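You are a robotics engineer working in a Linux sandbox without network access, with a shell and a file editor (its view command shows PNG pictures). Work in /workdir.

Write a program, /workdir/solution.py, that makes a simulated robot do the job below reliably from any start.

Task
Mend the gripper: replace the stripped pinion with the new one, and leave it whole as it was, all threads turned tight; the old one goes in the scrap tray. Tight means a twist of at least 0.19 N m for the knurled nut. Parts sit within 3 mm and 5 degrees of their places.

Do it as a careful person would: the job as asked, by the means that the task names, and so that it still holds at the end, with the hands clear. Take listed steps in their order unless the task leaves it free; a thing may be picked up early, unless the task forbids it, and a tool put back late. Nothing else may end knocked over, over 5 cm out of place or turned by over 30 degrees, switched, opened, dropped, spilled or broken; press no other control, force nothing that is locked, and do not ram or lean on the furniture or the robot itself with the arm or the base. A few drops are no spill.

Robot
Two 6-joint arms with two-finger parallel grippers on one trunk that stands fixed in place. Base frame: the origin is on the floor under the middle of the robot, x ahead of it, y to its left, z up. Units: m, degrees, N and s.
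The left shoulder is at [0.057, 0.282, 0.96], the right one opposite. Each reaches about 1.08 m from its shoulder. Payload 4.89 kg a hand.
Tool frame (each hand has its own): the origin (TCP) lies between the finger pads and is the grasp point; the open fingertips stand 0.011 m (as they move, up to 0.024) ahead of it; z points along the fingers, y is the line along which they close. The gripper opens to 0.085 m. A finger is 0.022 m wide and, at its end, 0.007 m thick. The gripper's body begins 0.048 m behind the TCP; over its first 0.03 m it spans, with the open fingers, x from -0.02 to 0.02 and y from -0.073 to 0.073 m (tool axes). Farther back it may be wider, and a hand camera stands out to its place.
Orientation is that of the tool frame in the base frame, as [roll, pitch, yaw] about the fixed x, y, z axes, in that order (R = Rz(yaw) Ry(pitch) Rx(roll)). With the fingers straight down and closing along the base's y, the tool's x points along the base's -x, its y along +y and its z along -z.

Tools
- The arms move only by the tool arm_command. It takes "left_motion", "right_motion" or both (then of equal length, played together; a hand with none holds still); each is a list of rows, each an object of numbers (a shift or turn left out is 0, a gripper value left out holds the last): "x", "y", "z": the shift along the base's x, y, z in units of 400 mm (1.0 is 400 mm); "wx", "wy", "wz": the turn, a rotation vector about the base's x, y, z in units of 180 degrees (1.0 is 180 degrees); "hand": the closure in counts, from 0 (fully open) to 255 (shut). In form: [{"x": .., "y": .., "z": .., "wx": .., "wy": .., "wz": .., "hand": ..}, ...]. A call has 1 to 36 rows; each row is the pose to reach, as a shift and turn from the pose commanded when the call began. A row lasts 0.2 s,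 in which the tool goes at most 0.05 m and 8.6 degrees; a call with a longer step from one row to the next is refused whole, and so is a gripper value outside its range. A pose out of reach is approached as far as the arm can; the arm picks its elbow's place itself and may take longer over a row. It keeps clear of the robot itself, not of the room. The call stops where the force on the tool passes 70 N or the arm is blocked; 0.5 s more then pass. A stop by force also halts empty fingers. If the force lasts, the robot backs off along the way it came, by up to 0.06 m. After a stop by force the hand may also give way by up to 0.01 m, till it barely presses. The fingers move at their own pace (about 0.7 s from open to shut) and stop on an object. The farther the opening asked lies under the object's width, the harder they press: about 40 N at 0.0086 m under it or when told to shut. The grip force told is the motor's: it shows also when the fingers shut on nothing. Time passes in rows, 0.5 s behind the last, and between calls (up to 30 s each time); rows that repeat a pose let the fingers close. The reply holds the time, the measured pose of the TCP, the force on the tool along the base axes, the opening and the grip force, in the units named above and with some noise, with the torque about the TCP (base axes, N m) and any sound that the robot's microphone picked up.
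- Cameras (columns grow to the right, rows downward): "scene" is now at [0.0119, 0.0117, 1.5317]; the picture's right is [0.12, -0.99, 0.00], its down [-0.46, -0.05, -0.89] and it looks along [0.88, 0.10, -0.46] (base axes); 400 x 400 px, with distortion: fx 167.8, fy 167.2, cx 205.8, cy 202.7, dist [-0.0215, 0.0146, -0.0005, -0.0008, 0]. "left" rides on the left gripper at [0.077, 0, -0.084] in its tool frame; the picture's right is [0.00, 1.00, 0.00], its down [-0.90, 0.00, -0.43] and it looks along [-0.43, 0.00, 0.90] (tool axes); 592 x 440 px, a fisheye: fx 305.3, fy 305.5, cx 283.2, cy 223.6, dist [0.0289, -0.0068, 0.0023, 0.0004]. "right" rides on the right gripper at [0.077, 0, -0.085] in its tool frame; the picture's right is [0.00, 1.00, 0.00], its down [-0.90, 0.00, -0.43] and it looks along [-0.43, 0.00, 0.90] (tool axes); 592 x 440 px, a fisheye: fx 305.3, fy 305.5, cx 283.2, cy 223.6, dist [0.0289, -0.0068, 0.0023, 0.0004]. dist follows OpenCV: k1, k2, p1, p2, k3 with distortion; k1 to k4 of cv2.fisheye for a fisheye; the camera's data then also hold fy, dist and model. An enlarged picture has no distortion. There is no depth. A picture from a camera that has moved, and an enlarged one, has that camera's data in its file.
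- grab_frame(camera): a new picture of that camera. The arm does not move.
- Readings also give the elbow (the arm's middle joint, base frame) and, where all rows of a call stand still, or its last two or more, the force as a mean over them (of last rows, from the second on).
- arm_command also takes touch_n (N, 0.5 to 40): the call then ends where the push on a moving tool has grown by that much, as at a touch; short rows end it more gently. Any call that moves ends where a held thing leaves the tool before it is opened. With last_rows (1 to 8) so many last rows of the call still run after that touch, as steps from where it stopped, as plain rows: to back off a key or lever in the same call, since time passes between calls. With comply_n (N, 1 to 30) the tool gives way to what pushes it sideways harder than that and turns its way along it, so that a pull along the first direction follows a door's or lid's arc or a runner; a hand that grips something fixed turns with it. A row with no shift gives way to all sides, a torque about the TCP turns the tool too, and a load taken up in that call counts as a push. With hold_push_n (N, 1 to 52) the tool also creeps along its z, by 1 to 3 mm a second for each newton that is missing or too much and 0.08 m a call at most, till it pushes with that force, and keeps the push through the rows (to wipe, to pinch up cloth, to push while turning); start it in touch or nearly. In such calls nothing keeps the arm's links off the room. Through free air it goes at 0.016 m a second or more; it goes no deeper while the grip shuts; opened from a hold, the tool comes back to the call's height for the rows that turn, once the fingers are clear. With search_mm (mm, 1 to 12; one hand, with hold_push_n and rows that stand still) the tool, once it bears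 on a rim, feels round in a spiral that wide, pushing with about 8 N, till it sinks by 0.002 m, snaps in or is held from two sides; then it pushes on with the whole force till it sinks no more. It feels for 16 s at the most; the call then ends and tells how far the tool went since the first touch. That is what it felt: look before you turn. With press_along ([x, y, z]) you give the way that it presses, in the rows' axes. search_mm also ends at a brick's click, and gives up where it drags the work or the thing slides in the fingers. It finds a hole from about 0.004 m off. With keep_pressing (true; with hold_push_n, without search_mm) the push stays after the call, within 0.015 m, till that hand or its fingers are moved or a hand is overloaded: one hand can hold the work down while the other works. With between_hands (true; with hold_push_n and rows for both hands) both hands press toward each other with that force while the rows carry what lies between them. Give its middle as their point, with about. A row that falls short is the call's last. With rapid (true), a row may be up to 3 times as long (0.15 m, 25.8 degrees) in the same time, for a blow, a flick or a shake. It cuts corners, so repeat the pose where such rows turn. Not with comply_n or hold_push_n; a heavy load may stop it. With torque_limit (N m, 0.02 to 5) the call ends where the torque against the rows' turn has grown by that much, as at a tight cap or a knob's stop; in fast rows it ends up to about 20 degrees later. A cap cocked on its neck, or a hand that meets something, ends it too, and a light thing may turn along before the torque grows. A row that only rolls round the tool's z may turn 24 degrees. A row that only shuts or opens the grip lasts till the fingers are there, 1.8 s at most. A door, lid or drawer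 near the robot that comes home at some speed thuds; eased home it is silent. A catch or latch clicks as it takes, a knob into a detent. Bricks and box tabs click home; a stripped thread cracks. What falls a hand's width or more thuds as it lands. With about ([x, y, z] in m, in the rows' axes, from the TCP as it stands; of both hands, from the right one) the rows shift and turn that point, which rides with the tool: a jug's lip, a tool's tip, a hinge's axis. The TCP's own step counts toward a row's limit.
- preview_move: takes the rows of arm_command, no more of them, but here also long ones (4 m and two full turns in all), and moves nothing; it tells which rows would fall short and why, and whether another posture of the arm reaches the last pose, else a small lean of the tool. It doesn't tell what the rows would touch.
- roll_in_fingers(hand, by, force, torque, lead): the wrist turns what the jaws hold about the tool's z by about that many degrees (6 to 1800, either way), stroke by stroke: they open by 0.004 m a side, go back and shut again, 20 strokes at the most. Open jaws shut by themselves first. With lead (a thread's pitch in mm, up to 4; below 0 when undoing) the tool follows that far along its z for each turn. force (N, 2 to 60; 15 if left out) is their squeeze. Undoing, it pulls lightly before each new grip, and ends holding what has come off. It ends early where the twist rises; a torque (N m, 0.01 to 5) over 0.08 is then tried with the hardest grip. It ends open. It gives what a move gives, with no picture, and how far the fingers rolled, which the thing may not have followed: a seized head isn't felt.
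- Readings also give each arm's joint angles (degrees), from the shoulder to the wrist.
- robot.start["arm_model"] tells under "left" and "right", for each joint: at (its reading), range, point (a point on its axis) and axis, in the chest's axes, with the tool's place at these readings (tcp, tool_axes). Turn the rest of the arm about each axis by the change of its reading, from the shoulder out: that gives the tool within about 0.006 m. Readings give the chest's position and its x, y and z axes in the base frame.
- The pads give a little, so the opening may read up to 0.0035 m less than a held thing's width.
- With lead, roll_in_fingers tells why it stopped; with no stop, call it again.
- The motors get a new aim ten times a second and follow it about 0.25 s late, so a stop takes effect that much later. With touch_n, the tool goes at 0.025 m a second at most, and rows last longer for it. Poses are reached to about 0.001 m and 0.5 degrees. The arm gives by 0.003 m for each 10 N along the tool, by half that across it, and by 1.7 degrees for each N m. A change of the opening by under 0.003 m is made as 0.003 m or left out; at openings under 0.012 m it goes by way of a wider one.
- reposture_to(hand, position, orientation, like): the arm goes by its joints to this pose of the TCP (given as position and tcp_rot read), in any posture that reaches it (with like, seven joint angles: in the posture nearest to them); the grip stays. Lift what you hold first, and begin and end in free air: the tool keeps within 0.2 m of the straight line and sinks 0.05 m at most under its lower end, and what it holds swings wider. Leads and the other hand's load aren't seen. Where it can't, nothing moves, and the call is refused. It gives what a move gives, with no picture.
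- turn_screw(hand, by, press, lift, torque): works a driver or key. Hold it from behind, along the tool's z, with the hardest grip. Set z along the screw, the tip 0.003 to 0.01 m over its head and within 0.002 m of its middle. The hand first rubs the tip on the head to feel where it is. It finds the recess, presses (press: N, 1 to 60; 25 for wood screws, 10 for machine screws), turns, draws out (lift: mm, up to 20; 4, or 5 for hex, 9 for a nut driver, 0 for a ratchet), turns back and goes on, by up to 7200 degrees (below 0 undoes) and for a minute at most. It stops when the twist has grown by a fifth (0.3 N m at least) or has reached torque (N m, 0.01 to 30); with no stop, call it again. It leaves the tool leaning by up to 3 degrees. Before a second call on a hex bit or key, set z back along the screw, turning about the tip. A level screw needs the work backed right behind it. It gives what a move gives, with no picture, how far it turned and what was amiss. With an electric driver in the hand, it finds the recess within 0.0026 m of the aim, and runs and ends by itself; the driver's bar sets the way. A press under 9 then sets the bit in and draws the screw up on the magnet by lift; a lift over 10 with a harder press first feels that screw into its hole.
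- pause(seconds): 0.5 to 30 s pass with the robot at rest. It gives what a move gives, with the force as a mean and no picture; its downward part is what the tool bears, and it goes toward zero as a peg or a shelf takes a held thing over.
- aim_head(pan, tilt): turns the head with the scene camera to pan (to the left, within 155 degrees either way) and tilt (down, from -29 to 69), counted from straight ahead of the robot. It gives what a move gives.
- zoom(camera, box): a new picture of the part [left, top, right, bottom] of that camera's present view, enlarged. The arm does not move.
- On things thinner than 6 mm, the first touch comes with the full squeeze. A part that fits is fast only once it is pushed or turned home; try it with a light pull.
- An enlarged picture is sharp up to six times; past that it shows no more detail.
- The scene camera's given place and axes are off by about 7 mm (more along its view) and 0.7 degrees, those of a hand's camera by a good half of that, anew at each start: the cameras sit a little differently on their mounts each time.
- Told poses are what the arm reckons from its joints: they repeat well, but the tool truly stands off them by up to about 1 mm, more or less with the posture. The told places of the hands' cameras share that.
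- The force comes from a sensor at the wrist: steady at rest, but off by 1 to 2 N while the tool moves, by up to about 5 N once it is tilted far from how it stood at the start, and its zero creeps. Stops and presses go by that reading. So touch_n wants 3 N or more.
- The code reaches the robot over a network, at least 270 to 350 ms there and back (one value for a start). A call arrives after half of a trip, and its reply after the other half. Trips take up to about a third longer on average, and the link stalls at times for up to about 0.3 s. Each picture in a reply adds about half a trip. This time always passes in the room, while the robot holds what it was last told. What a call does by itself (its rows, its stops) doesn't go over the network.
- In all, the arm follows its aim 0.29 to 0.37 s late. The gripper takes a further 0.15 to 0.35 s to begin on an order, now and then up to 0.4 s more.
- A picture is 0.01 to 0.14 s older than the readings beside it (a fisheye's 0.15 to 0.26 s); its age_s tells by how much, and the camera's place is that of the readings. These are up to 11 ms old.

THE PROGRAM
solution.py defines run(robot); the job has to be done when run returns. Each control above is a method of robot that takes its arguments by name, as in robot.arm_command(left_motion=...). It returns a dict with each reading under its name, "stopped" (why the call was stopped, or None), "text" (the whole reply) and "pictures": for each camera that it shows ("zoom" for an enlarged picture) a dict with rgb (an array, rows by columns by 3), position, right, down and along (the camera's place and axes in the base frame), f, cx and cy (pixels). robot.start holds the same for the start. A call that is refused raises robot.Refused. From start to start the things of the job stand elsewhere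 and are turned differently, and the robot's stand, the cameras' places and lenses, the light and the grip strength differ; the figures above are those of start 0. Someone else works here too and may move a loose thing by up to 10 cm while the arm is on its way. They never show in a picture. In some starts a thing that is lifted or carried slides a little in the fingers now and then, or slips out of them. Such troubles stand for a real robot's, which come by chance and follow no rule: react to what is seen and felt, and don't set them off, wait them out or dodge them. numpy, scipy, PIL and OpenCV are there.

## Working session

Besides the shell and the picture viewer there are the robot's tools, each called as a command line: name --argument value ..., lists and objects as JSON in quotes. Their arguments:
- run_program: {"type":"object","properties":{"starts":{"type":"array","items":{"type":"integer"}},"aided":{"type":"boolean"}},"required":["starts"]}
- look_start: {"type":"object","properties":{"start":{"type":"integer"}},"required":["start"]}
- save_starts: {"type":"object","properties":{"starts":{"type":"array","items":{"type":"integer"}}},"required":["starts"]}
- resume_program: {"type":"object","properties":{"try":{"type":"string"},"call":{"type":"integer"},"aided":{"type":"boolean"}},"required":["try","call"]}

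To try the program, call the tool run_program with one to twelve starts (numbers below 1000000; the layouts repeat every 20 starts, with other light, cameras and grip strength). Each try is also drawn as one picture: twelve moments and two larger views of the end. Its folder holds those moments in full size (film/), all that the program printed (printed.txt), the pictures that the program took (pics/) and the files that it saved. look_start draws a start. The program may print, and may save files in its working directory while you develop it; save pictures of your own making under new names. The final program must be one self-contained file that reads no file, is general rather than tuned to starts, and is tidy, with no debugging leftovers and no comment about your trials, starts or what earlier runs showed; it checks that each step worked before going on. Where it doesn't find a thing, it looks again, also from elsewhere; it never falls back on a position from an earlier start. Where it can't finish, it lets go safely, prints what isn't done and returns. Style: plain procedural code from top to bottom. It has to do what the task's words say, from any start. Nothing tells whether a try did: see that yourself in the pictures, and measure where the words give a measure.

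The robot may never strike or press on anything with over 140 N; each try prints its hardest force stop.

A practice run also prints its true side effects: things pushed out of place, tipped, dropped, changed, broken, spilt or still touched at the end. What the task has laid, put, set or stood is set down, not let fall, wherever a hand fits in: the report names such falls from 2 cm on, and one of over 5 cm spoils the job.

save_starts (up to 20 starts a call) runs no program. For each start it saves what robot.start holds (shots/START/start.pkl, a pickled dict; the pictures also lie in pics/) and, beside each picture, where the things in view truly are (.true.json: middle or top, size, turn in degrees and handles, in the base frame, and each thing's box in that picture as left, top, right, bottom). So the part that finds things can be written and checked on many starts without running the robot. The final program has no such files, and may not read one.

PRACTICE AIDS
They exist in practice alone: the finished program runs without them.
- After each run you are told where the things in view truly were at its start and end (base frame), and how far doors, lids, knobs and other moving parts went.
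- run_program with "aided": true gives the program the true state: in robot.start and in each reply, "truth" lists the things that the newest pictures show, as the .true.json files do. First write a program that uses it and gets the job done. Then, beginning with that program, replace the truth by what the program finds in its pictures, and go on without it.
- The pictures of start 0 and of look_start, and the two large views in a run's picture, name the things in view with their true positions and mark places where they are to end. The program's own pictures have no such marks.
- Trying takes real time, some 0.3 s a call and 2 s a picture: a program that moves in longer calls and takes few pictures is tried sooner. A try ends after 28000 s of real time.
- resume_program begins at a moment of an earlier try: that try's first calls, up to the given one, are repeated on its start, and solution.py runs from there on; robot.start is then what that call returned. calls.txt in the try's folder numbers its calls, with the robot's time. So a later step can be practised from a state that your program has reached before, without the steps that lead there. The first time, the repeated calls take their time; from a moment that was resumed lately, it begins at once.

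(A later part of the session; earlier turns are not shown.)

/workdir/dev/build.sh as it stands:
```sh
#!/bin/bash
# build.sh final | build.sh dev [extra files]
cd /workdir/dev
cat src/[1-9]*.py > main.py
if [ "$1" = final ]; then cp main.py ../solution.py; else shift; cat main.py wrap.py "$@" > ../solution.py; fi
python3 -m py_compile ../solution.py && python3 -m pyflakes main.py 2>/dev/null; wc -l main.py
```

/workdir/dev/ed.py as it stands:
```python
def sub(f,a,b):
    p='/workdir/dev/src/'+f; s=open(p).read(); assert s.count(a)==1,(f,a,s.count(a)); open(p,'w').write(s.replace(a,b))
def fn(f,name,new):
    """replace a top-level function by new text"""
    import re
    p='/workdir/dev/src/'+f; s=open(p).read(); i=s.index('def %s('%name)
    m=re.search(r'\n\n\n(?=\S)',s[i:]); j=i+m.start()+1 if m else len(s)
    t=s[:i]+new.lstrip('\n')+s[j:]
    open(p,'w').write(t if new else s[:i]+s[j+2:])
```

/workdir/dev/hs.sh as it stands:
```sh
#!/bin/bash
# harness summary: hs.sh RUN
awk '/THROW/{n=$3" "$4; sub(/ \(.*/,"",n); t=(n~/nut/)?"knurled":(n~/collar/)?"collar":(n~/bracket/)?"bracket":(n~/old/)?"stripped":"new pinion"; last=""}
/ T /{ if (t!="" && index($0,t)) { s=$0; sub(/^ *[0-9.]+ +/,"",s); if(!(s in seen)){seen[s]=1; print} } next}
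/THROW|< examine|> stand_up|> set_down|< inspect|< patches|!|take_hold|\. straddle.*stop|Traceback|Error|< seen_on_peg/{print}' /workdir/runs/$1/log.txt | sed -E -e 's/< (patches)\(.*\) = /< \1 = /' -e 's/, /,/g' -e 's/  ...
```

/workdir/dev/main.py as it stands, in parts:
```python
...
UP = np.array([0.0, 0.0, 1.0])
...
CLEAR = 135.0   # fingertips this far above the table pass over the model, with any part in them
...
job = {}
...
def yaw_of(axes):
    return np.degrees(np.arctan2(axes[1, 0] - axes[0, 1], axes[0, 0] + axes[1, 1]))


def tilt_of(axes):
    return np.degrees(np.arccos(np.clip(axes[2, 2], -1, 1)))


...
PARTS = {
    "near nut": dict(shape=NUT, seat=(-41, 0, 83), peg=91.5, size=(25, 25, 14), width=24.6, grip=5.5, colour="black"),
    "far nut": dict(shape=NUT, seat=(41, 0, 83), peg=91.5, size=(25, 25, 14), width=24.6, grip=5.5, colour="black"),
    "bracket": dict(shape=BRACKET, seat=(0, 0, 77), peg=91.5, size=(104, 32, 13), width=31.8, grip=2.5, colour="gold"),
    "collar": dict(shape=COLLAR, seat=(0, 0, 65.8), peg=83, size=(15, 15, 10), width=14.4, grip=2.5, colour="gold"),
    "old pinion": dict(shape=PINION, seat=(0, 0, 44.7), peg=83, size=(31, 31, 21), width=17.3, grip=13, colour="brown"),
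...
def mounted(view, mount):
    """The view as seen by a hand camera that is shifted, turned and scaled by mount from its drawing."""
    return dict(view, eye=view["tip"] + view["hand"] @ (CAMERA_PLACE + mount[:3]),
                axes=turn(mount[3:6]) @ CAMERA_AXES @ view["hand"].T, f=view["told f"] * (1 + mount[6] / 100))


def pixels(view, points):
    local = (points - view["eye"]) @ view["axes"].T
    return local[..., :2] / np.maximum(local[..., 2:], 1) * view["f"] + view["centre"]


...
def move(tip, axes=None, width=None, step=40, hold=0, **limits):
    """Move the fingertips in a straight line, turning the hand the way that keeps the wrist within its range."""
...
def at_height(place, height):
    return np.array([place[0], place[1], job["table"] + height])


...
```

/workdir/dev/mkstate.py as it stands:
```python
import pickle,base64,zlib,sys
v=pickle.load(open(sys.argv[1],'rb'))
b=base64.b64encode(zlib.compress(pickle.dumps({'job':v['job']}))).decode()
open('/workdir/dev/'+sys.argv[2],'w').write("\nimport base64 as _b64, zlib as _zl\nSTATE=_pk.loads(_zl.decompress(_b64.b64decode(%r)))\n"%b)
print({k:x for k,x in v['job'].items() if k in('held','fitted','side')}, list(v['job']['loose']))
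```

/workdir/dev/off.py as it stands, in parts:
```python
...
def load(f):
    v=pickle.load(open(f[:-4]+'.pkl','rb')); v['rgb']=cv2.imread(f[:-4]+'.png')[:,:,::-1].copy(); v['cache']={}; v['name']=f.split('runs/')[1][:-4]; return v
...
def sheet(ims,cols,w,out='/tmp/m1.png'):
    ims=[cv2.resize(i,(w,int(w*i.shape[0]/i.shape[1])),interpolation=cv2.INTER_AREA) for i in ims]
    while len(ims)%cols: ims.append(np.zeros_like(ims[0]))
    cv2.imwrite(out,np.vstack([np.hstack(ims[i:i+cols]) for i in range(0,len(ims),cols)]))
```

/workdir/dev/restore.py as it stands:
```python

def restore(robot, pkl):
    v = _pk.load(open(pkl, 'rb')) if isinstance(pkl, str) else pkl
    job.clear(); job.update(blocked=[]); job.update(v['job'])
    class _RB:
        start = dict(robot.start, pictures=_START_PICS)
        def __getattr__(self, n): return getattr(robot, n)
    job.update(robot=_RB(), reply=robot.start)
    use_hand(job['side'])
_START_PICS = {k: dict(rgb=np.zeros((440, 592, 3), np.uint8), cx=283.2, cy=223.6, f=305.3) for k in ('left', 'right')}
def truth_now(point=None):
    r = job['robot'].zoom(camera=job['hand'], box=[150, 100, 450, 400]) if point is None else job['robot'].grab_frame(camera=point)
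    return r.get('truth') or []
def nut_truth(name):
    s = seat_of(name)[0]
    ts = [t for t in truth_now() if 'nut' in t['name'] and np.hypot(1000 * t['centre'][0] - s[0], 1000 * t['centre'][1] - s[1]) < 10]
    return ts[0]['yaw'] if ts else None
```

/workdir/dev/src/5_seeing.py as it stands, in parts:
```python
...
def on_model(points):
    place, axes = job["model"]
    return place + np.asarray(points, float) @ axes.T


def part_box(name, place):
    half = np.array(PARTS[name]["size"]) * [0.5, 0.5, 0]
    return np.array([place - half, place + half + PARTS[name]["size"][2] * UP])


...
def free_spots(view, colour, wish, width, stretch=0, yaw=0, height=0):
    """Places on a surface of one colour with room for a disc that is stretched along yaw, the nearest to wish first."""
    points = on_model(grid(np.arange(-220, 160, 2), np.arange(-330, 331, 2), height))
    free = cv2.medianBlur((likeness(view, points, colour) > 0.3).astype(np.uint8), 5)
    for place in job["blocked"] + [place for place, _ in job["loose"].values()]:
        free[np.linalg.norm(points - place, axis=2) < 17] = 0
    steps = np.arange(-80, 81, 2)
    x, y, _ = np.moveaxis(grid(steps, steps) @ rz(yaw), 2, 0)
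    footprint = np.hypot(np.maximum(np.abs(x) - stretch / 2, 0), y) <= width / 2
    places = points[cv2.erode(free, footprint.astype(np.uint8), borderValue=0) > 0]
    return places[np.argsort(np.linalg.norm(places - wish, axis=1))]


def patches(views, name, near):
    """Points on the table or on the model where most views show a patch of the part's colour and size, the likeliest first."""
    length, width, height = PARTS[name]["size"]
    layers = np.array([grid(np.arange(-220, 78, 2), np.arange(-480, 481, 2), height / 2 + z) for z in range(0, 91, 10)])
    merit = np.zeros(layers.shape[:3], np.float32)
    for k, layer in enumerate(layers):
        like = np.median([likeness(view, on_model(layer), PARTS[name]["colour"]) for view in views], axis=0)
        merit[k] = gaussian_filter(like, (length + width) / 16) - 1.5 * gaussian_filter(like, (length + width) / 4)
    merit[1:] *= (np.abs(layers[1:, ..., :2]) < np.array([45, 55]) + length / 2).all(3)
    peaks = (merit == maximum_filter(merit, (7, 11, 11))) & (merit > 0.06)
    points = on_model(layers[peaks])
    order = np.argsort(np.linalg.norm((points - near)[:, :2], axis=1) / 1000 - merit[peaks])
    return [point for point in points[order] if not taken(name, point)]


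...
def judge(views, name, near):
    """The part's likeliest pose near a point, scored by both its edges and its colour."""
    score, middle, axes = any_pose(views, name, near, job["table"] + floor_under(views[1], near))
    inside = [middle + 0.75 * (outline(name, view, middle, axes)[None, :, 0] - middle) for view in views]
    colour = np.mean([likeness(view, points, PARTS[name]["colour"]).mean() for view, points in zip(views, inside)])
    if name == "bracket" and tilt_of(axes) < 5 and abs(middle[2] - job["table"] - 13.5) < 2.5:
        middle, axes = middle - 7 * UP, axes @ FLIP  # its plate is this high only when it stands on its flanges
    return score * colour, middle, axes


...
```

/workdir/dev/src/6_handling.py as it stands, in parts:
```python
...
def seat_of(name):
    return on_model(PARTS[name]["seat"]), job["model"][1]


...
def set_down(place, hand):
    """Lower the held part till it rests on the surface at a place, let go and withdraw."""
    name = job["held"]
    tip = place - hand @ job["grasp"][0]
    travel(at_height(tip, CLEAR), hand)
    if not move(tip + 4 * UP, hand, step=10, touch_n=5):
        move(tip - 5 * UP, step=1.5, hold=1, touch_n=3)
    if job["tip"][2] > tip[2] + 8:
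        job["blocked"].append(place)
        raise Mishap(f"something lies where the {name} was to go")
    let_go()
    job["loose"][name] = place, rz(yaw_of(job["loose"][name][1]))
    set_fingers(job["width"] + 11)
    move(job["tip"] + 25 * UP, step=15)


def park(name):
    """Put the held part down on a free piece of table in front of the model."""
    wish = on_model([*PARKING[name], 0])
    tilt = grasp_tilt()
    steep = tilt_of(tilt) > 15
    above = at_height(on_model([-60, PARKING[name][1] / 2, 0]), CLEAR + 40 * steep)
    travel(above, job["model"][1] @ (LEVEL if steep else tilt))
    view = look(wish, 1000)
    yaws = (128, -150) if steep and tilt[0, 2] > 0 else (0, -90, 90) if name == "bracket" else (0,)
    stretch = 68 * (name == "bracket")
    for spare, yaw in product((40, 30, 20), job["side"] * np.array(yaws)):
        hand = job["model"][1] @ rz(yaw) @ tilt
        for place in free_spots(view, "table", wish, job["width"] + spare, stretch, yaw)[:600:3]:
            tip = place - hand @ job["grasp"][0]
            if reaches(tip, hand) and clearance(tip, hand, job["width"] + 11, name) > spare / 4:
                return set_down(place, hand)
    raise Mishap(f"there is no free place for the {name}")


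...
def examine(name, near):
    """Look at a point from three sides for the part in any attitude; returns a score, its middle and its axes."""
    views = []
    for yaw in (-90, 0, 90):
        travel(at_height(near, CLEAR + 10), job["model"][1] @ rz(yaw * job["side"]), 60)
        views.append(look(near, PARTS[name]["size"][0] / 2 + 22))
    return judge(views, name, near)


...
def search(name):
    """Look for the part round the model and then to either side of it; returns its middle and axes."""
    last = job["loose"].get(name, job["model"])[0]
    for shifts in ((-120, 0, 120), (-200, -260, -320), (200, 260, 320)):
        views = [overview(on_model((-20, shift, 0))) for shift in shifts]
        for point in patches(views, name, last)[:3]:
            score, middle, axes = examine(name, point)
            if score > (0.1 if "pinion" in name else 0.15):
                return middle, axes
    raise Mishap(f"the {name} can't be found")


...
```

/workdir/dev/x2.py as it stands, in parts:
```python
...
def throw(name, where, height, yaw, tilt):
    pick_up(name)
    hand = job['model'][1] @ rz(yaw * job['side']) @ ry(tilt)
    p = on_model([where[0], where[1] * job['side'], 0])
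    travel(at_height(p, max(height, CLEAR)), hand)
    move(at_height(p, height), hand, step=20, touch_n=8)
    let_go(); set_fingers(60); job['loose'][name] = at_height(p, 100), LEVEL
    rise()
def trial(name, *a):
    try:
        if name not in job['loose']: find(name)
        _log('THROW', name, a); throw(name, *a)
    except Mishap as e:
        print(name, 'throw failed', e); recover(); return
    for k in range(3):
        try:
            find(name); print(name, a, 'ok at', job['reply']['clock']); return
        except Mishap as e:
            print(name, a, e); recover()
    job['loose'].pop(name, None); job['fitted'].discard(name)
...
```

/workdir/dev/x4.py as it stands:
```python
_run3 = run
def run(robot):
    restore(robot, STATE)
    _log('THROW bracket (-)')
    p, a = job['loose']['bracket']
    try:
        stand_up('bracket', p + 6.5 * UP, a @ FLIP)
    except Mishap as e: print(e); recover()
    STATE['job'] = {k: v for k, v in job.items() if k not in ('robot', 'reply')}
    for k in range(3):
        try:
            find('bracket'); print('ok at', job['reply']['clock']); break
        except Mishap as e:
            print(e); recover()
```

```bash
cd /workdir; cat > dev/t9.py <<'EOF'
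import sys; sys.path.insert(0,'/workdir/dev')
from off import *
for d in sorted(glob.glob('/workdir/runs/015_start*'))+sorted(glob.glob('/workdir/runs/013_start*')):
    fs=[f for f in sorted(glob.glob(d+'/v*_park.png')) if pickle.load(open(f[:-4]+'.pkl','rb'))['job']['held']=='bracket']
    v=load(fs[0]); job.clear(); job.update(v['job']); job['blocked']=[]; v=mounted(v,job['mount'])
    wish=on_model([-75,100,0]); out=[]
    for yaw in (0,-150*job['side']):
      for spare in (40,30,20,10):
        p=free_spots(v,'table',wish,32+spare,68,yaw)
        out.append('%s'%(np.round((p[0]-job['model'][0])[:2]).astype(int) if len(p) else '-'))
    print(d[-12:],job['side'],*out)
EOF
python3 dev/t9.py
```

```text
015_start102 1 [ -91 -103] [-93 -95] [-91 -91] [-92 113] [ -96 -111] [ -97 -103] [-108  108] [-102  107]
015_start104 -1 [-77 -97] [-75 -91] [-77 -87] [-91 115] - [-101  -97] [-101  137] [-85 131]
015_start105 -1 - - - [-92 114] - - [-100  136] [-86 130]
015_start106 -1 - - - [-92 114] - - [-102  136] [-86 130]
015_start108 1 - - [-93 -89] [-94 113] - [ -97 -103] [-107  109] [-101  105]
015_start109 1 [  89 -174] [-90 -94] [-86 -90] [-90 112] - [ -94 -102] [-108  108] [-100  106]
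015_start110 -1 [-74 -98] [-76 -92] [-76 -88] [-92 114] - [-100  -98] [-102  136] [-86 130]
015_start111 1 [  65 -174] [  59 -160] [  57 -150] [-95 115] [  57 -176] [  53 -168] [-107  245] [-101  109]
015_start112 -1 [-85 -99] [-85 -93] [-83 -89] [-90 115] [  85 -187] [-103  -98] [-100  137] [-84 131]
015_start115 -1 [-76 -98] [-74 -92] [-76 -88] [-92 114] - [-102  -98] [-102  136] [-86 130]
015_start116 -1 [  76 -238] [  73 -230] [  71 -222] [-93 113] [  77 -220] [  71 -208] [-103  135] [-87 129]
015_start118 1 - [-97 -94] [-95 -89] [-92 113] - [ -98 -104] [-108  108] [-100  106]
s/013_start1 1 - - [  57 -263] [-92 115] - [  95 -243] [-107  109] [-99 107]
/013_start17 1 [-91 -99] [-91 -93] [-87 -89] [-93 113] [ -97 -107] [ -95 -101] [-107  109] [-101  105]
s/013_start3 1 [  87 -252] [  95 -237] [  87 -154] [-93 114] [  95 -223] [  99 -205] [-107  109] [-101  105]
s/013_start7 -1 - [-92 -88] [-80 -84] [-92 114] - - [-102  136] [-86 130]
```

```bash
cd /workdir; cat > dev/t10.py <<'EOF'
import sys; sys.path.insert(0,'/workdir/dev')
from off import *
import re
class Done(Exception): pass
def travel(*a,**k): pass
for d in sorted(glob.glob('/workdir/runs/015_start*'))+sorted(glob.glob('/workdir/runs/013_start*')):
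    L=open(d+'/log.txt').read(); out=[]
    for f in sorted(glob.glob(d+'/v*_park.png')):
        v=load(f); job.clear(); job.update(v['job']); job['blocked']=[]; v=mounted(v,job['mount']); name=job['held']; job['width']=PARTS[name]['width']
        m=re.search(os.path.basename(f)[:-4]+r'.*?> set_down\((\[.*?\]),R\((.*?),',L,re.S); old=np.round((np.array(eval(m[1]))-job['model'][0])[:2]).astype(int)
        sc=dict(globals()); G=park.__globals__
        G['look']=lambda *a:v; G['set_down']=lambda p,h:(np.round((p-job['model'][0])[:2]).astype(int),round(yaw_of(h)))
        try: r=park(name)
        except Mishap: r=('none','')
        if name=='bracket' or np.abs(r[0]-old).max()>8: out.append('%s old %s %s new %s %s'%(name,old,m[2],*r))
    print(d[-8:],job['side'],' | '.join(out))
EOF
python3 dev/t10.py
```

```text
Traceback (most recent call last):
  File "/workdir/dev/t10.py", line 13, in <module>
    try: r=park(name)
           ~~~~^^^^^^
  File "/workdir/dev/src/6_handling.py", line 219, in park
    travel(above, job["model"][1] @ (LEVEL if steep else tilt))
    ~~~~~~^^^^^^^^^^^^^^^^^^^^^^^^^^^^^^^^^^^^^^^^^^^^^^^^^^^^^
  File "/workdir/dev/src/4_motion.py", line 136, in travel
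    move(tip, leaning(tip, axes), width, hold=1)
    ~~~~^^^^^^^^^^^^^^^^^^^^^^^^^^^^^^^^^^^^^^^^
  File "/workdir/dev/src/4_motion.py", line 76, in move
    heading = wrist_angle() - job["side"] * reading("joint angles")[0]
              ~~~~~~~~~~~^^
  File "/workdir/dev/src/4_motion.py", line 19, in wrist_angle
    return job["side"] * reading("joint angles")[6]
                         ~~~~~~~^^^^^^^^^^^^^^^^
  File "/workdir/dev/src/4_motion.py", line 5, in reading
    return np.array(job["reply"][job["hand"] + "_" + name])
                    ~~~^^^^^^^^^
KeyError: 'reply'
```

```bash
cd /workdir; sed -i "s/G\['look'\]=lambda \*a:v;/G['look']=lambda *a:v; G['travel']=travel;/" dev/t10.py; python3 dev/t10.py
```

```text
start102 1 bracket old [-125   98] -89.2 new [ -88 -105] 1 | bracket old [-123   98] -89.1 new [ -88 -105] 1
start104 -1 bracket old [ -83 -101] -0.5 new [ -79 -101] -1
start105 -1 bracket old [-124  100] 90.2 new [-124  100] 90 | collar old [-76  92] 0.1 new [-78  82] 0
start106 -1 bracket old [-122  100] 89.9 new [-122  100] 90
start108 1 bracket old [-125   98] -89.2 new [-125   98] -89
start109 1 bracket old [-124   98] -89.0 new [-124   98] -89
start110 -1 bracket old [ -84 -102] -0.2 new [ -82 -102] 0
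start111 1 bracket old [-125   99] -89.7 new [-125   99] -90
start112 -1 bracket old [ -98 -103] -0.8 new [ -82 -103] -1
start115 -1 bracket old [ -78 -102] -0.1 new [ -80 -102] 0
start116 -1 bracket old [  76 -248] 0.4 new [  76 -238] 0
start118 1 bracket old [-124   98] -89.1 new [-124   98] -89
3_start1 1 bracket old [-121  102] -90.8 new [-121  102] -91
_start17 1 bracket old [ -99 -103] 0.5 new [ -85 -103] 1
3_start3 1 bracket old [-123   99] -89.7 new [-123   99] -90
3_start7 -1 bracket old [-122  100] 89.9 new [-122  100] 90
```

```bash
cd /workdir; cat > /tmp/e1.py <<'EOF'
import sys; sys.path.insert(0,'/workdir/dev')
from ed import *
sub('6_handling.py','''    yaws = (128, -150) if steep and tilt[0, 2] > 0 else (0, -90, 90) if name == "bracket" else (0,)
''','''    if steep and tilt[0, 2] > 0:  # these headings keep the forearm off the table
        yaws = (-150,) if name == "bracket" else (-150, 120)
    else:
        yaws = (0, -90, 90) if name == "bracket" else (0,)
''')
sub('5_seeing.py','np.arange(-220, 160, 2), np.arange(-330, 331, 2), height','np.arange(-220, 81, 2), np.arange(-330, 331, 2), height')
EOF
python3 /tmp/e1.py; python3 dev/t10.py | grep -E "116|105";  dev/build.sh dev restore.py state110.py x2.py x4.py
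```

```text
start102 1 bracket old [-125   98] -89.2 new [ -88 -105] 1 | bracket old [-123   98] -89.1 new [ -88 -105] 1
start105 -1 bracket old [-124  100] 90.2 new [-124  100] 90 | collar old [-76  92] 0.1 new [-78  82] 0
start116 -1 bracket old [  76 -248] 0.4 new [-125   99] 90
1302 main.py
```

resume_program --try "015_start110" --call 163 --aided true

```text
start 110: the program ran to its end; ended at 707 s after 151 calls; force stops 0; side effects: grip bridge on the floor; picture: runs/024_start110/film.png
truly, at the start (base frame, m): rack jaw middle [0.834, -0.04, 0.817], turned -90.0 degrees; rack jaw middle [0.82, -0.06, 0.817], turned 90.0 degrees; new pinion middle [0.801, -0.249, 0.754], turned -79.0 degrees; shaft bracket middle [0.827, -0.05, 0.823], turned -90.0 degrees; knurled nut middle [0.786, -0.05, 0.83], turned -90.0 degrees; knurled nut middle [0.868, -0.05, 0.83], turned -90.0 degrees; stripped pinion middle [0.827, -0.051, 0.795], turned 0.0 degrees; grip scrap top [0.827, 0.14, 0.744], turned -90.0 degrees; planet gear middle [0.777, -0.367, 0.755], turned -90.0 degrees; motor driver middle [0.772, 0.325, 0.758], turned -90.0 degrees; planet gear middle [0.857, -0.367, 0.755], turned -90.0 degrees; spares tray middle [0.801, -0.249, 0.749], turned -79.0 degrees; range sensor middle [0.842, 0.28, 0.763], turned -90.0 degrees; hand knob middle [0.77, -0.565, 0.758], turned 0.0 degrees; scrap tray middle [0.827, 0.14, 0.749], turned -90.0 degrees; ring gear board middle [0.857, -0.465, 0.744], turned -90.0 degrees
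truly, at the end (base frame, m): rack jaw middle [0.834, -0.04, 0.817], turned -90.0 degrees; rack jaw middle [0.82, -0.061, 0.817], turned 90.0 degrees; new pinion middle [0.801, -0.249, 0.754], turned -79.0 degrees; brass collar middle [0.731, 0.008, 0.745], turned 180.0 degrees; shaft bracket middle [0.638, -0.269, 0.006], turned 47.0 degrees; knurled nut middle [0.729, -0.094, 0.747], turned 92.0 degrees; knurled nut middle [0.729, -0.04, 0.747], turned 110.0 degrees; stripped pinion middle [0.815, 0.13, 0.754], turned -54.0 degrees; grip scrap top [0.827, 0.14, 0.744], turned -90.0 degrees; scrap tray middle [0.827, 0.14, 0.749], turned -90.0 degrees; range sensor middle [0.842, 0.28, 0.763], turned -90.0 degrees; gripper body middle [0.827, -0.05, 0.785], turned -90.0 degrees; rover wheel middle [0.932, 0.277, 0.756], turned -90.0 degrees; motor driver middle [0.772, 0.325, 0.758], turned -90.0 degrees; beacon middle [0.857, 0.37, 0.762], turned -90.0 degrees; module board middle [0.857, 0.37, 0.744], turned -90.0 degrees
the bracket can't be found
the bracket can't be found
the bracket can't be found
```

```bash
cd /workdir; W=130 dev/hs.sh 024_start110 | head -50; grep -c -E "leant|blocked" runs/024_start110/log.txt
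```

```text
 352.1 THROW bracket (-)
 352.1 > stand_up(bracket,[742,-152,746],R(0,180.0))
 373.8 T shaft bracket [765,1,916] yaw -90.0 tilt 30
 373.8 > set_down([724,-147,739],R(149,75.0))
 386.1 T shaft bracket [760,-167,790] yaw 60.0 tilt 105
 388.2 T shaft bracket [737,-154,772] yaw 59.0 tilt 141
 403.3 T shaft bracket [729,-149,746] yaw 61.0 tilt 180
 403.3 < inspect = False
 412.7 < patches = ([726,-149,746],[817,134,746])
 425.6 < examine = (0,[728,-148,745],R(-30,178.5))
 425.6 > stand_up(bracket,[728,-148,745],R(-30,178.5))
 462.9 T shaft bracket [758,0,918] yaw 90.0 tilt 150
 462.9 > set_down([724,-147,739],R(149,75.0))
 475.2 T shaft bracket [759,-168,792] yaw -120.0 tilt 75
 477.2 T shaft bracket [739,-157,783] yaw -121.0 tilt 47
 487.7 T shaft bracket [638,-269,6] yaw 47.0 tilt 180
 492.6 < patches = ([817,134,746])
 505.2 < examine = (0,[802,133,744],R(-143,176.6))
 530.7 < patches = ()
 539.8 < patches = ()
 539.8 ! search the bracket can't be found
 539.8 ! find the bracket can't be found
 552.4 < inspect = False
 561.8 < patches = ([817,134,746])
 574.6 < examine = (0,[802,140,748],R(-90,1.5))
 598.5 < patches = ()
 607.7 < patches = ()
 607.7 ! search the bracket can't be found
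 607.7 ! find the bracket can't be found
 620.3 < inspect = False
 629.8 < patches = ([817,134,746])
 642.4 < examine = (0,[802,132,750],R(90,3.4))
 667.0 < patches = ()
 676.4 < patches = ([815,128,746])
 690.1 < examine = (0,[802,132,748],R(90,0.0))
 690.1 ! search the bracket can't be found
 690.1 ! find the bracket can't be found
0
```

```bash
cd /workdir; cat > /tmp/e1.py <<'EOF'
import sys; sys.path.insert(0,'/workdir/dev')
from ed import *
sub('6_handling.py','''    move(job["tip"] + 25 * UP, step=15)
''','''    move(job["tip"] + (70 if tilt_of(hand) > 45 else 25) * hand[:, 2], step=12)
''')
EOF
python3 /tmp/e1.py; dev/build.sh dev restore.py state110.py x2.py x4.py
```

```text
1302 main.py
```

resume_program --try "015_start110" --call 163 --aided true

```text
start 110: the program ran to its end; ended at 660 s after 120 calls; force stops 0; side effects: none; picture: runs/025_start110/film.png
truly, at the start (base frame, m): rack jaw middle [0.834, -0.04, 0.817], turned -90.0 degrees; rack jaw middle [0.82, -0.06, 0.817], turned 90.0 degrees; new pinion middle [0.801, -0.249, 0.754], turned -79.0 degrees; shaft bracket middle [0.827, -0.05, 0.823], turned -90.0 degrees; knurled nut middle [0.786, -0.05, 0.83], turned -90.0 degrees; knurled nut middle [0.868, -0.05, 0.83], turned -90.0 degrees; stripped pinion middle [0.827, -0.051, 0.795], turned 0.0 degrees; grip scrap top [0.827, 0.14, 0.744], turned -90.0 degrees; planet gear middle [0.777, -0.367, 0.755], turned -90.0 degrees; motor driver middle [0.772, 0.325, 0.758], turned -90.0 degrees; planet gear middle [0.857, -0.367, 0.755], turned -90.0 degrees; spares tray middle [0.801, -0.249, 0.749], turned -79.0 degrees; range sensor middle [0.842, 0.28, 0.763], turned -90.0 degrees; hand knob middle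 [0.77, -0.565, 0.758], turned 0.0 degrees; scrap tray middle [0.827, 0.14, 0.749], turned -90.0 degrees; ring gear board middle [0.857, -0.465, 0.744], turned -90.0 degrees
truly, at the end (base frame, m): rack jaw middle [0.834, -0.04, 0.817], turned -90.0 degrees; rack jaw middle [0.82, -0.061, 0.817], turned 90.0 degrees; new pinion middle [0.801, -0.249, 0.754], turned -79.0 degrees; brass collar middle [0.731, 0.008, 0.745], turned 180.0 degrees; shaft bracket middle [0.703, -0.135, 0.746], turned -121.0 degrees; knurled nut middle [0.729, -0.094, 0.747], turned 92.0 degrees; knurled nut middle [0.729, -0.04, 0.747], turned 110.0 degrees; stripped pinion middle [0.815, 0.13, 0.754], turned -54.0 degrees; grip scrap top [0.827, 0.14, 0.744], turned -90.0 degrees; spares tray middle [0.801, -0.249, 0.749], turned -79.0 degrees; gripper body middle [0.827, -0.05, 0.785], turned -90.0 degrees; planet gear middle [0.777, -0.367, 0.755], turned -90.0 degrees; planet gear middle [0.857, -0.367, 0.755], turned -90.0 degrees; planet gear middle [0.937, -0.367, 0.755], turned -90.0 degrees; leaflet middle [1.039, -0.087, 0.873], turned -82.0 degrees; scrap tray middle [0.827, 0.14, 0.749], turned -90.0 degrees
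the bracket slipped out of the fingers
ok at 659.0
```

```bash
cd /workdir; W=130 dev/hs.sh 025_start110 | head -30; grep -c -E "leant|blocked" runs/025_start110/log.txt
```

```text
 352.1 THROW bracket (-)
 352.1 > stand_up(bracket,[742,-152,746],R(0,180.0))
 373.8 T shaft bracket [765,1,916] yaw -90.0 tilt 30
 373.8 > set_down([724,-147,739],R(149,75.0))
 386.1 T shaft bracket [760,-167,790] yaw 60.0 tilt 105
 388.2 T shaft bracket [737,-154,772] yaw 59.0 tilt 141
 404.2 T shaft bracket [711,-138,746] yaw 61.0 tilt 180
 404.2 < inspect = False
 413.9 < patches = ([710,-139,746],[817,134,746])
 426.6 < examine = (0,[711,-137,753],R(-29,5.2))
 449.3 < inspect = False
 449.3 > stand_up(bracket,[711,-137,753],R(-29,5.2))
 459.6 T shaft bracket [731,0,874] yaw 90.0 tilt 178
 459.6 > set_down([733,112,739],R(89,1.5))
 478.6 T shaft bracket [733,112,746] yaw 180.0 tilt 180
 483.5 < patches = ([735,114,746],[731,56,816])
 496.3 < examine = (0,[733,111,745],R(90,177.0))
 496.3 > stand_up(bracket,[733,111,745],R(90,177.0))
 528.4 ! stand_up the bracket slipped out of the fingers
 528.4 ! find the bracket slipped out of the fingers
 536.9 T shaft bracket [737,103,746] yaw 158.0 tilt 180
 541.8 < patches = ([735,96,746],[731,56,806])
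 554.4 < examine = (0,[737,103,746],R(0,180.0))
 554.4 > stand_up(bracket,[737,103,746],R(0,180.0))
 592.0 T shaft bracket [765,0,916] yaw 90.0 tilt 150
 592.0 > set_down([724,-147,739],R(149,75.0))
 604.2 T shaft bracket [760,-168,792] yaw -120.0 tilt 75
 606.3 T shaft bracket [740,-156,782] yaw -120.0 tilt 46
 617.9 T shaft bracket [703,-135,746] yaw -121.0 tilt 0
 622.7 < patches = ([704,-137,746],[817,134,746])
0
```

```bash
cd /workdir; cat > /tmp/e1.py <<'EOF'
import sys; sys.path.insert(0,'/workdir/dev')
from ed import *
sub('5_seeing.py','tilt_of(axes) < 5 and abs','tilt_of(axes) < 8 and abs')
EOF
python3 /tmp/e1.py
cat > dev/tr1.py <<'EOF'
TRIALS = [('near nut', (-41, 0), 110, 0, 0), ('near nut', (-25, 12), 135, 0, 0), ('collar', (3, 2), 135, 0, 0), ('collar', (-20, -20), 135, 0, 0), ('far nut', (10, 20), 135, 0, 0), ('far nut', (-60, 30), 135, 0, 0)]
EOF
dev/build.sh dev restore.py state110.py x2.py tr1.py
```

```text
1302 main.py
```

resume_program --try "015_start110" --call 163 --aided true

```text
start 110: the program ran to its end; ended at 1402 s after 484 calls; force stops 0; side effects: none; picture: runs/026_start110/film.png
truly, at the start (base frame, m): rack jaw middle [0.834, -0.04, 0.817], turned -90.0 degrees; rack jaw middle [0.82, -0.06, 0.817], turned 90.0 degrees; new pinion middle [0.801, -0.249, 0.754], turned -79.0 degrees; shaft bracket middle [0.827, -0.05, 0.823], turned -90.0 degrees; knurled nut middle [0.786, -0.05, 0.83], turned -90.0 degrees; knurled nut middle [0.868, -0.05, 0.83], turned -90.0 degrees; stripped pinion middle [0.827, -0.051, 0.795], turned 0.0 degrees; grip scrap top [0.827, 0.14, 0.744], turned -90.0 degrees; planet gear middle [0.777, -0.367, 0.755], turned -90.0 degrees; motor driver middle [0.772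, 0.325, 0.758], turned -90.0 degrees; planet gear middle [0.857, -0.367, 0.755], turned -90.0 degrees; spares tray middle [0.801, -0.249, 0.749], turned -79.0 degrees; range sensor middle [0.842, 0.28, 0.763], turned -90.0 degrees; hand knob middle [0.77, -0.565, 0.758], turned 0.0 degrees; scrap tray middle [0.827, 0.14, 0.749], turned -90.0 degrees; ring gear board middle [0.857, -0.465, 0.744], turned -90.0 degrees
truly, at the end (base frame, m): rack jaw middle [0.834, -0.04, 0.817], turned -90.0 degrees; rack jaw middle [0.82, -0.056, 0.817], turned 90.0 degrees; new pinion middle [0.801, -0.249, 0.754], turned -79.0 degrees; brass collar middle [0.927, -0.149, 0.745], turned 179.0 degrees; shaft bracket middle [0.743, -0.152, 0.746], turned -90.0 degrees; knurled nut middle [0.786, -0.05, 0.836], turned 93.0 degrees; knurled nut middle [0.826, -0.068, 0.797], turned 68.0 degrees; stripped pinion middle [0.815, 0.13, 0.754], turned -54.0 degrees; grip scrap top [0.827, 0.14, 0.744], turned -90.0 degrees; gripper body middle [0.827, -0.05, 0.785], turned -90.0 degrees; leaflet middle [1.039, -0.087, 0.873], turned -82.0 degrees; spares tray middle [0.801, -0.249, 0.749], turned -79.0 degrees; planet gear middle [0.857, -0.367, 0.755], turned -90.0 degrees; scrap tray middle [0.827, 0.14, 0.749], turned -90.0 degrees; planet gear middle [0.777, -0.367, 0.755], turned -90.0 degrees; planet gear middle [0.937, -0.367, 0.755], turned -90.0 degrees
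near nut ((-41, 0), 110, 0, 0) ok at 375.1
near nut throw failed the near nut can't be found
collar ((3, 2), 135, 0, 0) there is no room to grip the collar
collar ((3, 2), 135, 0, 0) there is no room to grip the collar
collar ((3, 2), 135, 0, 0) there is no room to grip the collar
collar throw failed there is no room to grip the collar
far nut ((10, 20), 135, 0, 0) the fingers missed the far nut
far nut ((10, 20), 135, 0, 0) the fingers missed the far nut
far nut ((10, 20), 135, 0, 0) the far nut can't be found
far nut throw failed the far nut can't be found
```

```bash
cd /workdir; sed -i 's/-e .s\/\\.\[0-9\]+(\[\],\])\/\\1\/g. /-e '"'"'s\/([0-9]{2}|[,[]-?[0-9])\\.[0-9]+([],])\/\\1\\2\/g'"'"' /' dev/hs.sh; W=110 dev/hs.sh 026_start110 | grep -v "< patches" | head -70; grep -c -E "leant|blocked" runs/026_start110/log.txt
```

```text
 352.1 THROW near nut ((-41,0),110,0,0)
 375.1 T knurled nut [786,-50,836] yaw 93.0 tilt 0
 375.1 T knurled nut [729,-40,747] yaw 110.0 tilt 0
 375.1 < seen_on_peg = True
 396.0 < examine = (0.0443,[804,-78,810],R(0.0,93.5))
 413.4 < examine = (0.0571,[804,-29,813],R(0.0,91.5))
 429.8 < examine = (0.0672,[838,-1.47,760],R(-95,73.6))
 454.8 < examine = (0.0341,[841,-1.81,824],R(-178,90.0))
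 471.7 < examine = (0.0276,[841,2.07,830],R(-172,88.2))
 489.0 < examine = (0.0557,[826,-20,789],R(-126,10.0))
 515.3 < examine = (0.0366,[825,-92,812],R(93,95.5))
 531.7 < examine = (0.0762,[795,-45,822],R(-2.9,88.5))
 548.6 < examine = (0.0575,[846,-115,766],R(88,70.0))
 548.6 ! search the near nut can't be found
 548.6 ! find the near nut can't be found
 554.3 THROW collar ((3,2),135,0,0)
 578.0 T brass collar [927,-149,745] yaw 179.0 tilt 0
 578.0 < seen_on_peg = False
 600.4 < examine = (0.0814,[793,-153,761],R(0.0,85.0))
 615.2 < examine = (0.0713,[793,-153,767],R(1.5,85.0))
 630.0 < examine = (0.198,[695,-143,746],R(176,86.5))
 630.0 > stand_up(collar,[695,-143,746],R(176,86.5))
 630.0 ! usable there is no room to grip the collar
 630.0 ! stand_up there is no room to grip the collar
 630.0 ! find there is no room to grip the collar
 638.0 < seen_on_peg = False
 660.1 < examine = (0.0742,[793,-151,766],R(178,95.0))
 675.1 < examine = (0.194,[696,-143,749],R(177,85.0))
 675.1 > stand_up(collar,[696,-143,749],R(177,85.0))
 675.1 ! usable there is no room to grip the collar
 675.1 ! stand_up there is no room to grip the collar
 675.1 ! find there is no room to grip the collar
 683.1 < seen_on_peg = False
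 705.3 < examine = (0.0722,[793,-152,767],R(0.0,84.5))
 720.4 < examine = (0.196,[696,-143,746],R(3.0,95.0))
 720.4 > stand_up(collar,[696,-143,746],R(3.0,95.0))
 720.4 ! usable there is no room to grip the collar
 720.4 ! stand_up there is no room to grip the collar
 720.4 ! find there is no room to grip the collar
 745.0 < examine = (0.0696,[793,-151,767],R(1.4,85.0))
 759.6 < examine = (0.199,[695,-143,745],R(177,85.0))
 759.6 > stand_up(collar,[695,-143,745],R(177,85.0))
 759.6 ! usable there is no room to grip the collar
 759.6 ! stand_up there is no room to grip the collar
 759.6 ! find there is no room to grip the collar
 762.8 THROW far nut ((10,20),135,0,0)
 784.0 T knurled nut [826,-69,797] yaw 68.0 tilt 90
 801.6 < examine = (0.0438,[805,-77,813],R(0.0,93.5))
 818.2 < examine = (0.0588,[803,-29,814],R(0.0,90.0))
 834.7 < examine = (0.117,[851,-97,786],R(-178,92.0))
 860.1 < examine = (0.0298,[828,6.35,841],R(87,61.5))
 877.5 < examine = (0.0274,[829,17,828],R(85,60.0))
 893.8 < examine = (0.0541,[826,-19,788],R(-126,10.0))
 919.5 < examine = (0.0403,[825,-92,812],R(93,95.5))
 936.0 < examine = (0.0762,[829,-80,782],R(115,11.0))
 952.8 < examine = (0.158,[843,-83,805],R(3.1,86.5))
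 952.8 > stand_up(far nut,[843,-83,805],R(3.1,86.5))
 967.7 ! straddle the fingers missed the far nut
 967.7 ! stand_up the fingers missed the far nut
 967.7 ! find the fingers missed the far nut
 972.7 T knurled nut [826,-68,797] yaw 68.0 tilt 90
 990.2 < examine = (0.0771,[810,-36,845],R(5.1,91.5))
1008.4 < examine = (0.0714,[810,-65,832],R(5.1,91.5))
1025.7 < examine = (0.15,[844,-93,803],R(1.4,85.0))
1025.7 > stand_up(far nut,[844,-93,803],R(1.4,85.0))
1041.1 ! straddle the fingers missed the far nut
1041.1 ! stand_up the fingers missed the far nut
1041.1 ! find the fingers missed the far nut
1063.8 < examine = (0.0691,[804,-25,813],R(1.5,90.0))
1081.0 < examine = (0.0543,[804,-72,812],R(5.1,91.5))
0
```

```bash
cd /workdir; python3 - <<'EOF'
import sys; sys.path.insert(0,'/workdir/dev')
from off import *
import re
L=open('/workdir/runs/026_start110/log.txt').read().split('\n')
fs=[re.search(r'LOOK (\S+)',l)[1] for l in L if 'LOOK' in l and 780<float(l.split()[0])<802]
print(fs); ims=[]
for f in fs:
    v=load('/workdir/runs/026_start110/'+f+'.png'); job.update(v['job']); v=mounted(v,job['mount'])
    m=np.array([826,-69,797.]); p=pixels(v,m); s=v['f']/np.linalg.norm(v['eye']-m)*60
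    ims.append(cv2.resize(cv2.getRectSubPix(v['rgb'][:,:,::-1].copy(),(int(2*s),int(2*s)),tuple(p)),(300,300)))
sheet(ims[:6],3,300)
EOF
```

```text
['v084_search', 'v085_search', 'v086_search', 'v087_examine', 'v088_examine', 'v089_examine']
```

View /tmp/m1.png

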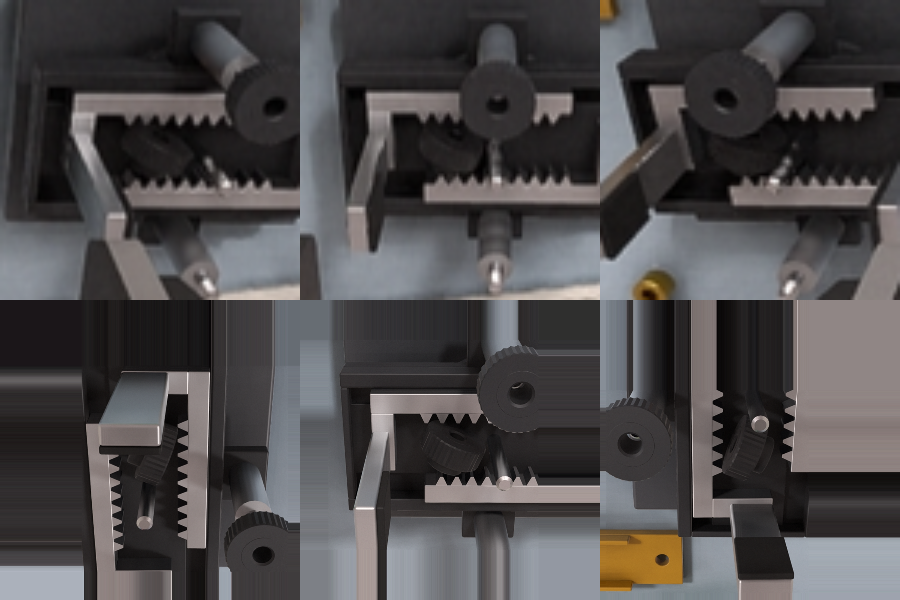

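```bash
cd /workdir; cat > /tmp/e1.py <<'EOF'
import sys; sys.path.insert(0,'/workdir/dev')
from ed import *
sub('6_handling.py','else 0.15):','else 0.22):')
fn('6_handling.py','taken','''
def taken(name, point):
    """Whether another part of the same colour is known to lie at a point."""
    poses = {**{other: seat_of(other) for other in job["fitted"]}, **job["loose"]}
    for other, (place, axes) in poses.items():
        low, high = part_box(other, 0 * UP)
        local = (point - place) @ axes
        if other != name and PARTS[other]["colour"] == PARTS[name]["colour"] and (low < local).all() and (local < high).all():
            return True
    return False
''')
sub('6_handling.py','''    views = []
    for yaw in (-90, 0, 90):
        travel(at_height(near, CLEAR + 10), job''','''    above = at_height(near, CLEAR + 10)
    above[0] = min(above[0], job["model"][0][0] + 40)  # the leaflet stands behind the model
    views = []
    for yaw in (-90, 0, 90):
        travel(above, job''')
sub('5_seeing.py','np.arange(-220, 78, 2)','np.arange(-220, 141, 2)')
EOF
python3 /tmp/e1.py; grep -n -E "> (park|unscrew|screw_on|bring)|LOOK v0[01].*park" runs/015_start110/log.txt | head; grep -E " (1[0-9][0-9])\.[0-9] s zoom" runs/015_start110/calls.txt | head
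```

```text
90:  44.9 > bring(near nut,park)
91:  44.9  > unscrew(near nut)
141: 142.2  > park(near nut)
143: 144.2   LOOK v009_park
160: 154.0 > bring(far nut,park)
161: 154.0  > unscrew(far nut)
212: 252.7  > park(far nut)
214: 254.6   LOOK v011_park
231: 264.4 > bring(bracket,park)
251: 276.8  > park(bracket)
61 144.6 s zoom
70 158.0 s zoom
```

```bash
cd /workdir; python3 dev/mkstate.py runs/015_start110/v009_park.pkl state110n.py
sed -i "s/^    pick_up(name)/    if job['held'] != name: pick_up(name)/; s/if name not in job\['loose'\]: find(name)/if name not in job['loose'] and name not in job['fitted'] and job['held'] != name: find(name)/; s/job\['loose'\]\[name\] = at_height(p, 100), LEVEL/job['loose'][name] = at_height(p, 130), LEVEL/" dev/x2.py
sed -i "s/job.update(blocked=\[\])/job.update(blocked=[], width=24.6, least=22.1)/" dev/restore.py
cat > dev/tr1.py <<'EOF'
TRIALS = [('near nut', (-12, 0), 135, 0, 0), ('near nut', (-33, 6), 135, 0, 0), ('near nut', (10, 8), 135, 0, 0), ('near nut', (-55, 12), 135, 0, 0), ('near nut', (-48, -25), 135, 0, 0)]
EOF
dev/build.sh dev restore.py state110n.py x2.py tr1.py
```

```text
{'held': 'near nut', 'fitted': {'far nut', 'collar', 'bracket', 'old pinion'}, 'side': -1} []
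1308 main.py
```

resume_program --try "015_start110" --call 61 --aided true

```text
start 110: the program ran to its end; ended at 323 s after 87 calls; force stops 0; side effects: grip base was pushed out of place; grip nut1 is still touched; picture: runs/027_start110/film.png
truly, at the start (base frame, m): rack jaw middle [0.834, -0.04, 0.817], turned -90.0 degrees; rack jaw middle [0.82, -0.06, 0.817], turned 90.0 degrees; new pinion middle [0.801, -0.249, 0.754], turned -79.0 degrees; shaft bracket middle [0.827, -0.05, 0.823], turned -90.0 degrees; knurled nut middle [0.786, -0.05, 0.83], turned -90.0 degrees; knurled nut middle [0.868, -0.05, 0.83], turned -90.0 degrees; stripped pinion middle [0.827, -0.051, 0.795], turned 0.0 degrees; grip scrap top [0.827, 0.14, 0.744], turned -90.0 degrees; planet gear middle [0.777, -0.367, 0.755], turned -90.0 degrees; motor driver middle [0.772, 0.325, 0.758], turned -90.0 degrees; planet gear middle [0.857, -0.367, 0.755], turned -90.0 degrees; spares tray middle [0.801, -0.249, 0.749], turned -79.0 degrees; range sensor middle [0.842, 0.28, 0.763], turned -90.0 degrees; hand knob middle [0.77, -0.565, 0.758], turned 0.0 degrees; scrap tray middle [0.827, 0.14, 0.749], turned -90.0 degrees; ring gear board middle [0.857, -0.465, 0.744], turned -90.0 degrees
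truly, at the end (base frame, m): rack jaw middle [0.847, -0.036, 0.857], turned -92.0 degrees; rack jaw middle [0.833, -0.056, 0.847], turned 88.0 degrees; new pinion middle [0.801, -0.249, 0.754], turned -79.0 degrees; brass collar middle [0.844, -0.046, 0.847], turned -92.0 degrees; shaft bracket middle [0.837, -0.047, 0.858], turned -92.0 degrees; knurled nut middle [0.761, -0.043, 0.747], turned 74.0 degrees; knurled nut middle [0.869, -0.05, 0.885], turned -93.0 degrees; stripped pinion middle [0.852, -0.046, 0.833], turned -5.0 degrees; grip scrap top [0.827, 0.14, 0.744], turned -90.0 degrees; gripper body middle [0.857, -0.045, 0.825], turned -92.0 degrees; leaflet middle [1.039, -0.087, 0.873], turned -82.0 degrees; scrap tray middle [0.827, 0.14, 0.749], turned -90.0 degrees; spares tray middle [0.801, -0.249, 0.749], turned -79.0 degrees; planet gear middle [0.857, -0.367, 0.755], turned -90.0 degrees; planet gear middle [0.937, -0.367, 0.755], turned -90.0 degrees; range sensor middle [0.842, 0.28, 0.763], turned -90.0 degrees
near nut ((-12, 0), 135, 0, 0) ok at 268.0
near nut ((-33, 6), 135, 0, 0) the arm fell short of its aim
ame, a, e); recover()
                       ~~~~~~~^^
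  File "solution.py", line 1335, in inner
    try: r = fn(*a, **k)
             ~~^^^^^^^^^
  File "solution.py", line 1222, in recover
    lift()
    ~~~~^^
  File "solution.py", line 841, in lift
    rise()
    ~~~~^^
  File "solution.py", line 456, in rise
    move(tip, None if reaches(tip, job["axes"]) else leaning(tip, job["axes"]), step=30)
    ~~~~^^^^^^^^^^^^^^^^^^^^^^^^^^^^^^^^^^^^^^^^^^^^^^^^^^^^^^^^^^^^^^^^^^^^^^^^^^^^^^^^
  File "solution.py", line 414, in move
    return play([(job["tip"] + share * way, share * spin, width) for share in shares(count, hold)], **limits)
  File "solution.py", line 1345, in play
    try: return _play(rows, **k)
                ~~~~~^^^^^^^^^^^
  File "solution.py", line 383, in play
    raise Mishap(stopped or "the arm fell short of its aim")
<run_path>.Mishap: the arm fell short of its aim
```

```bash
cd /workdir; W=110 dev/hs.sh 027_start110 | grep -v "< patches" | grep -v -E "! (find|stand_up)" | head -70; grep -c -E "leant|blocked" runs/027_start110/log.txt
```

```text
 144.6 THROW near nut ((-12,0),135,0,0)
 151.2 T knurled nut [814,-50,830] yaw 93.0 tilt 0
 151.2 T knurled nut [868,-50,830] yaw -90.0 tilt 0
 168.9 < examine = (0.213,[868,-50,829],R(-0.0,2.5))
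 185.9 < examine = (0.0869,[784,-77,830],R(94,59.8))
 202.6 < examine = (0.243,[814,-50,830],R(-3.0,1.5))
 202.6 > stand_up(near nut,[814,-50,830],R(-3.0,1.5))
 221.3 T knurled nut [767,-72,875] yaw 97.0 tilt 2
 221.3 > set_down([725,-93,739],R(-0.2,1.5))
 237.6 T knurled nut [725,-94,747] yaw 97.0 tilt 0
 255.4 < examine = (0.361,[724,-94,747],R(0.0,3.4))
 268.0 < inspect = True
 268.0 THROW near nut ((-33,6),135,0,0)
 282.5 T knurled nut [796,-57,832] yaw 102.0 tilt 0
 282.5 < seen_on_peg = False
 303.4 < examine = (0.244,[868,-50,829],R(0.0,2.5))
 303.4 > stand_up(near nut,[868,-50,829],R(0.0,2.5))
 322.8 ! recover the arm fell short of its aim
 322.8 Traceback (most recent call last):
 take_hold(name,middle + frame @ [ahead,0,below],frame)
 File "solution.py",line 832,in take_hold
Traceback (most recent call last):
0
```

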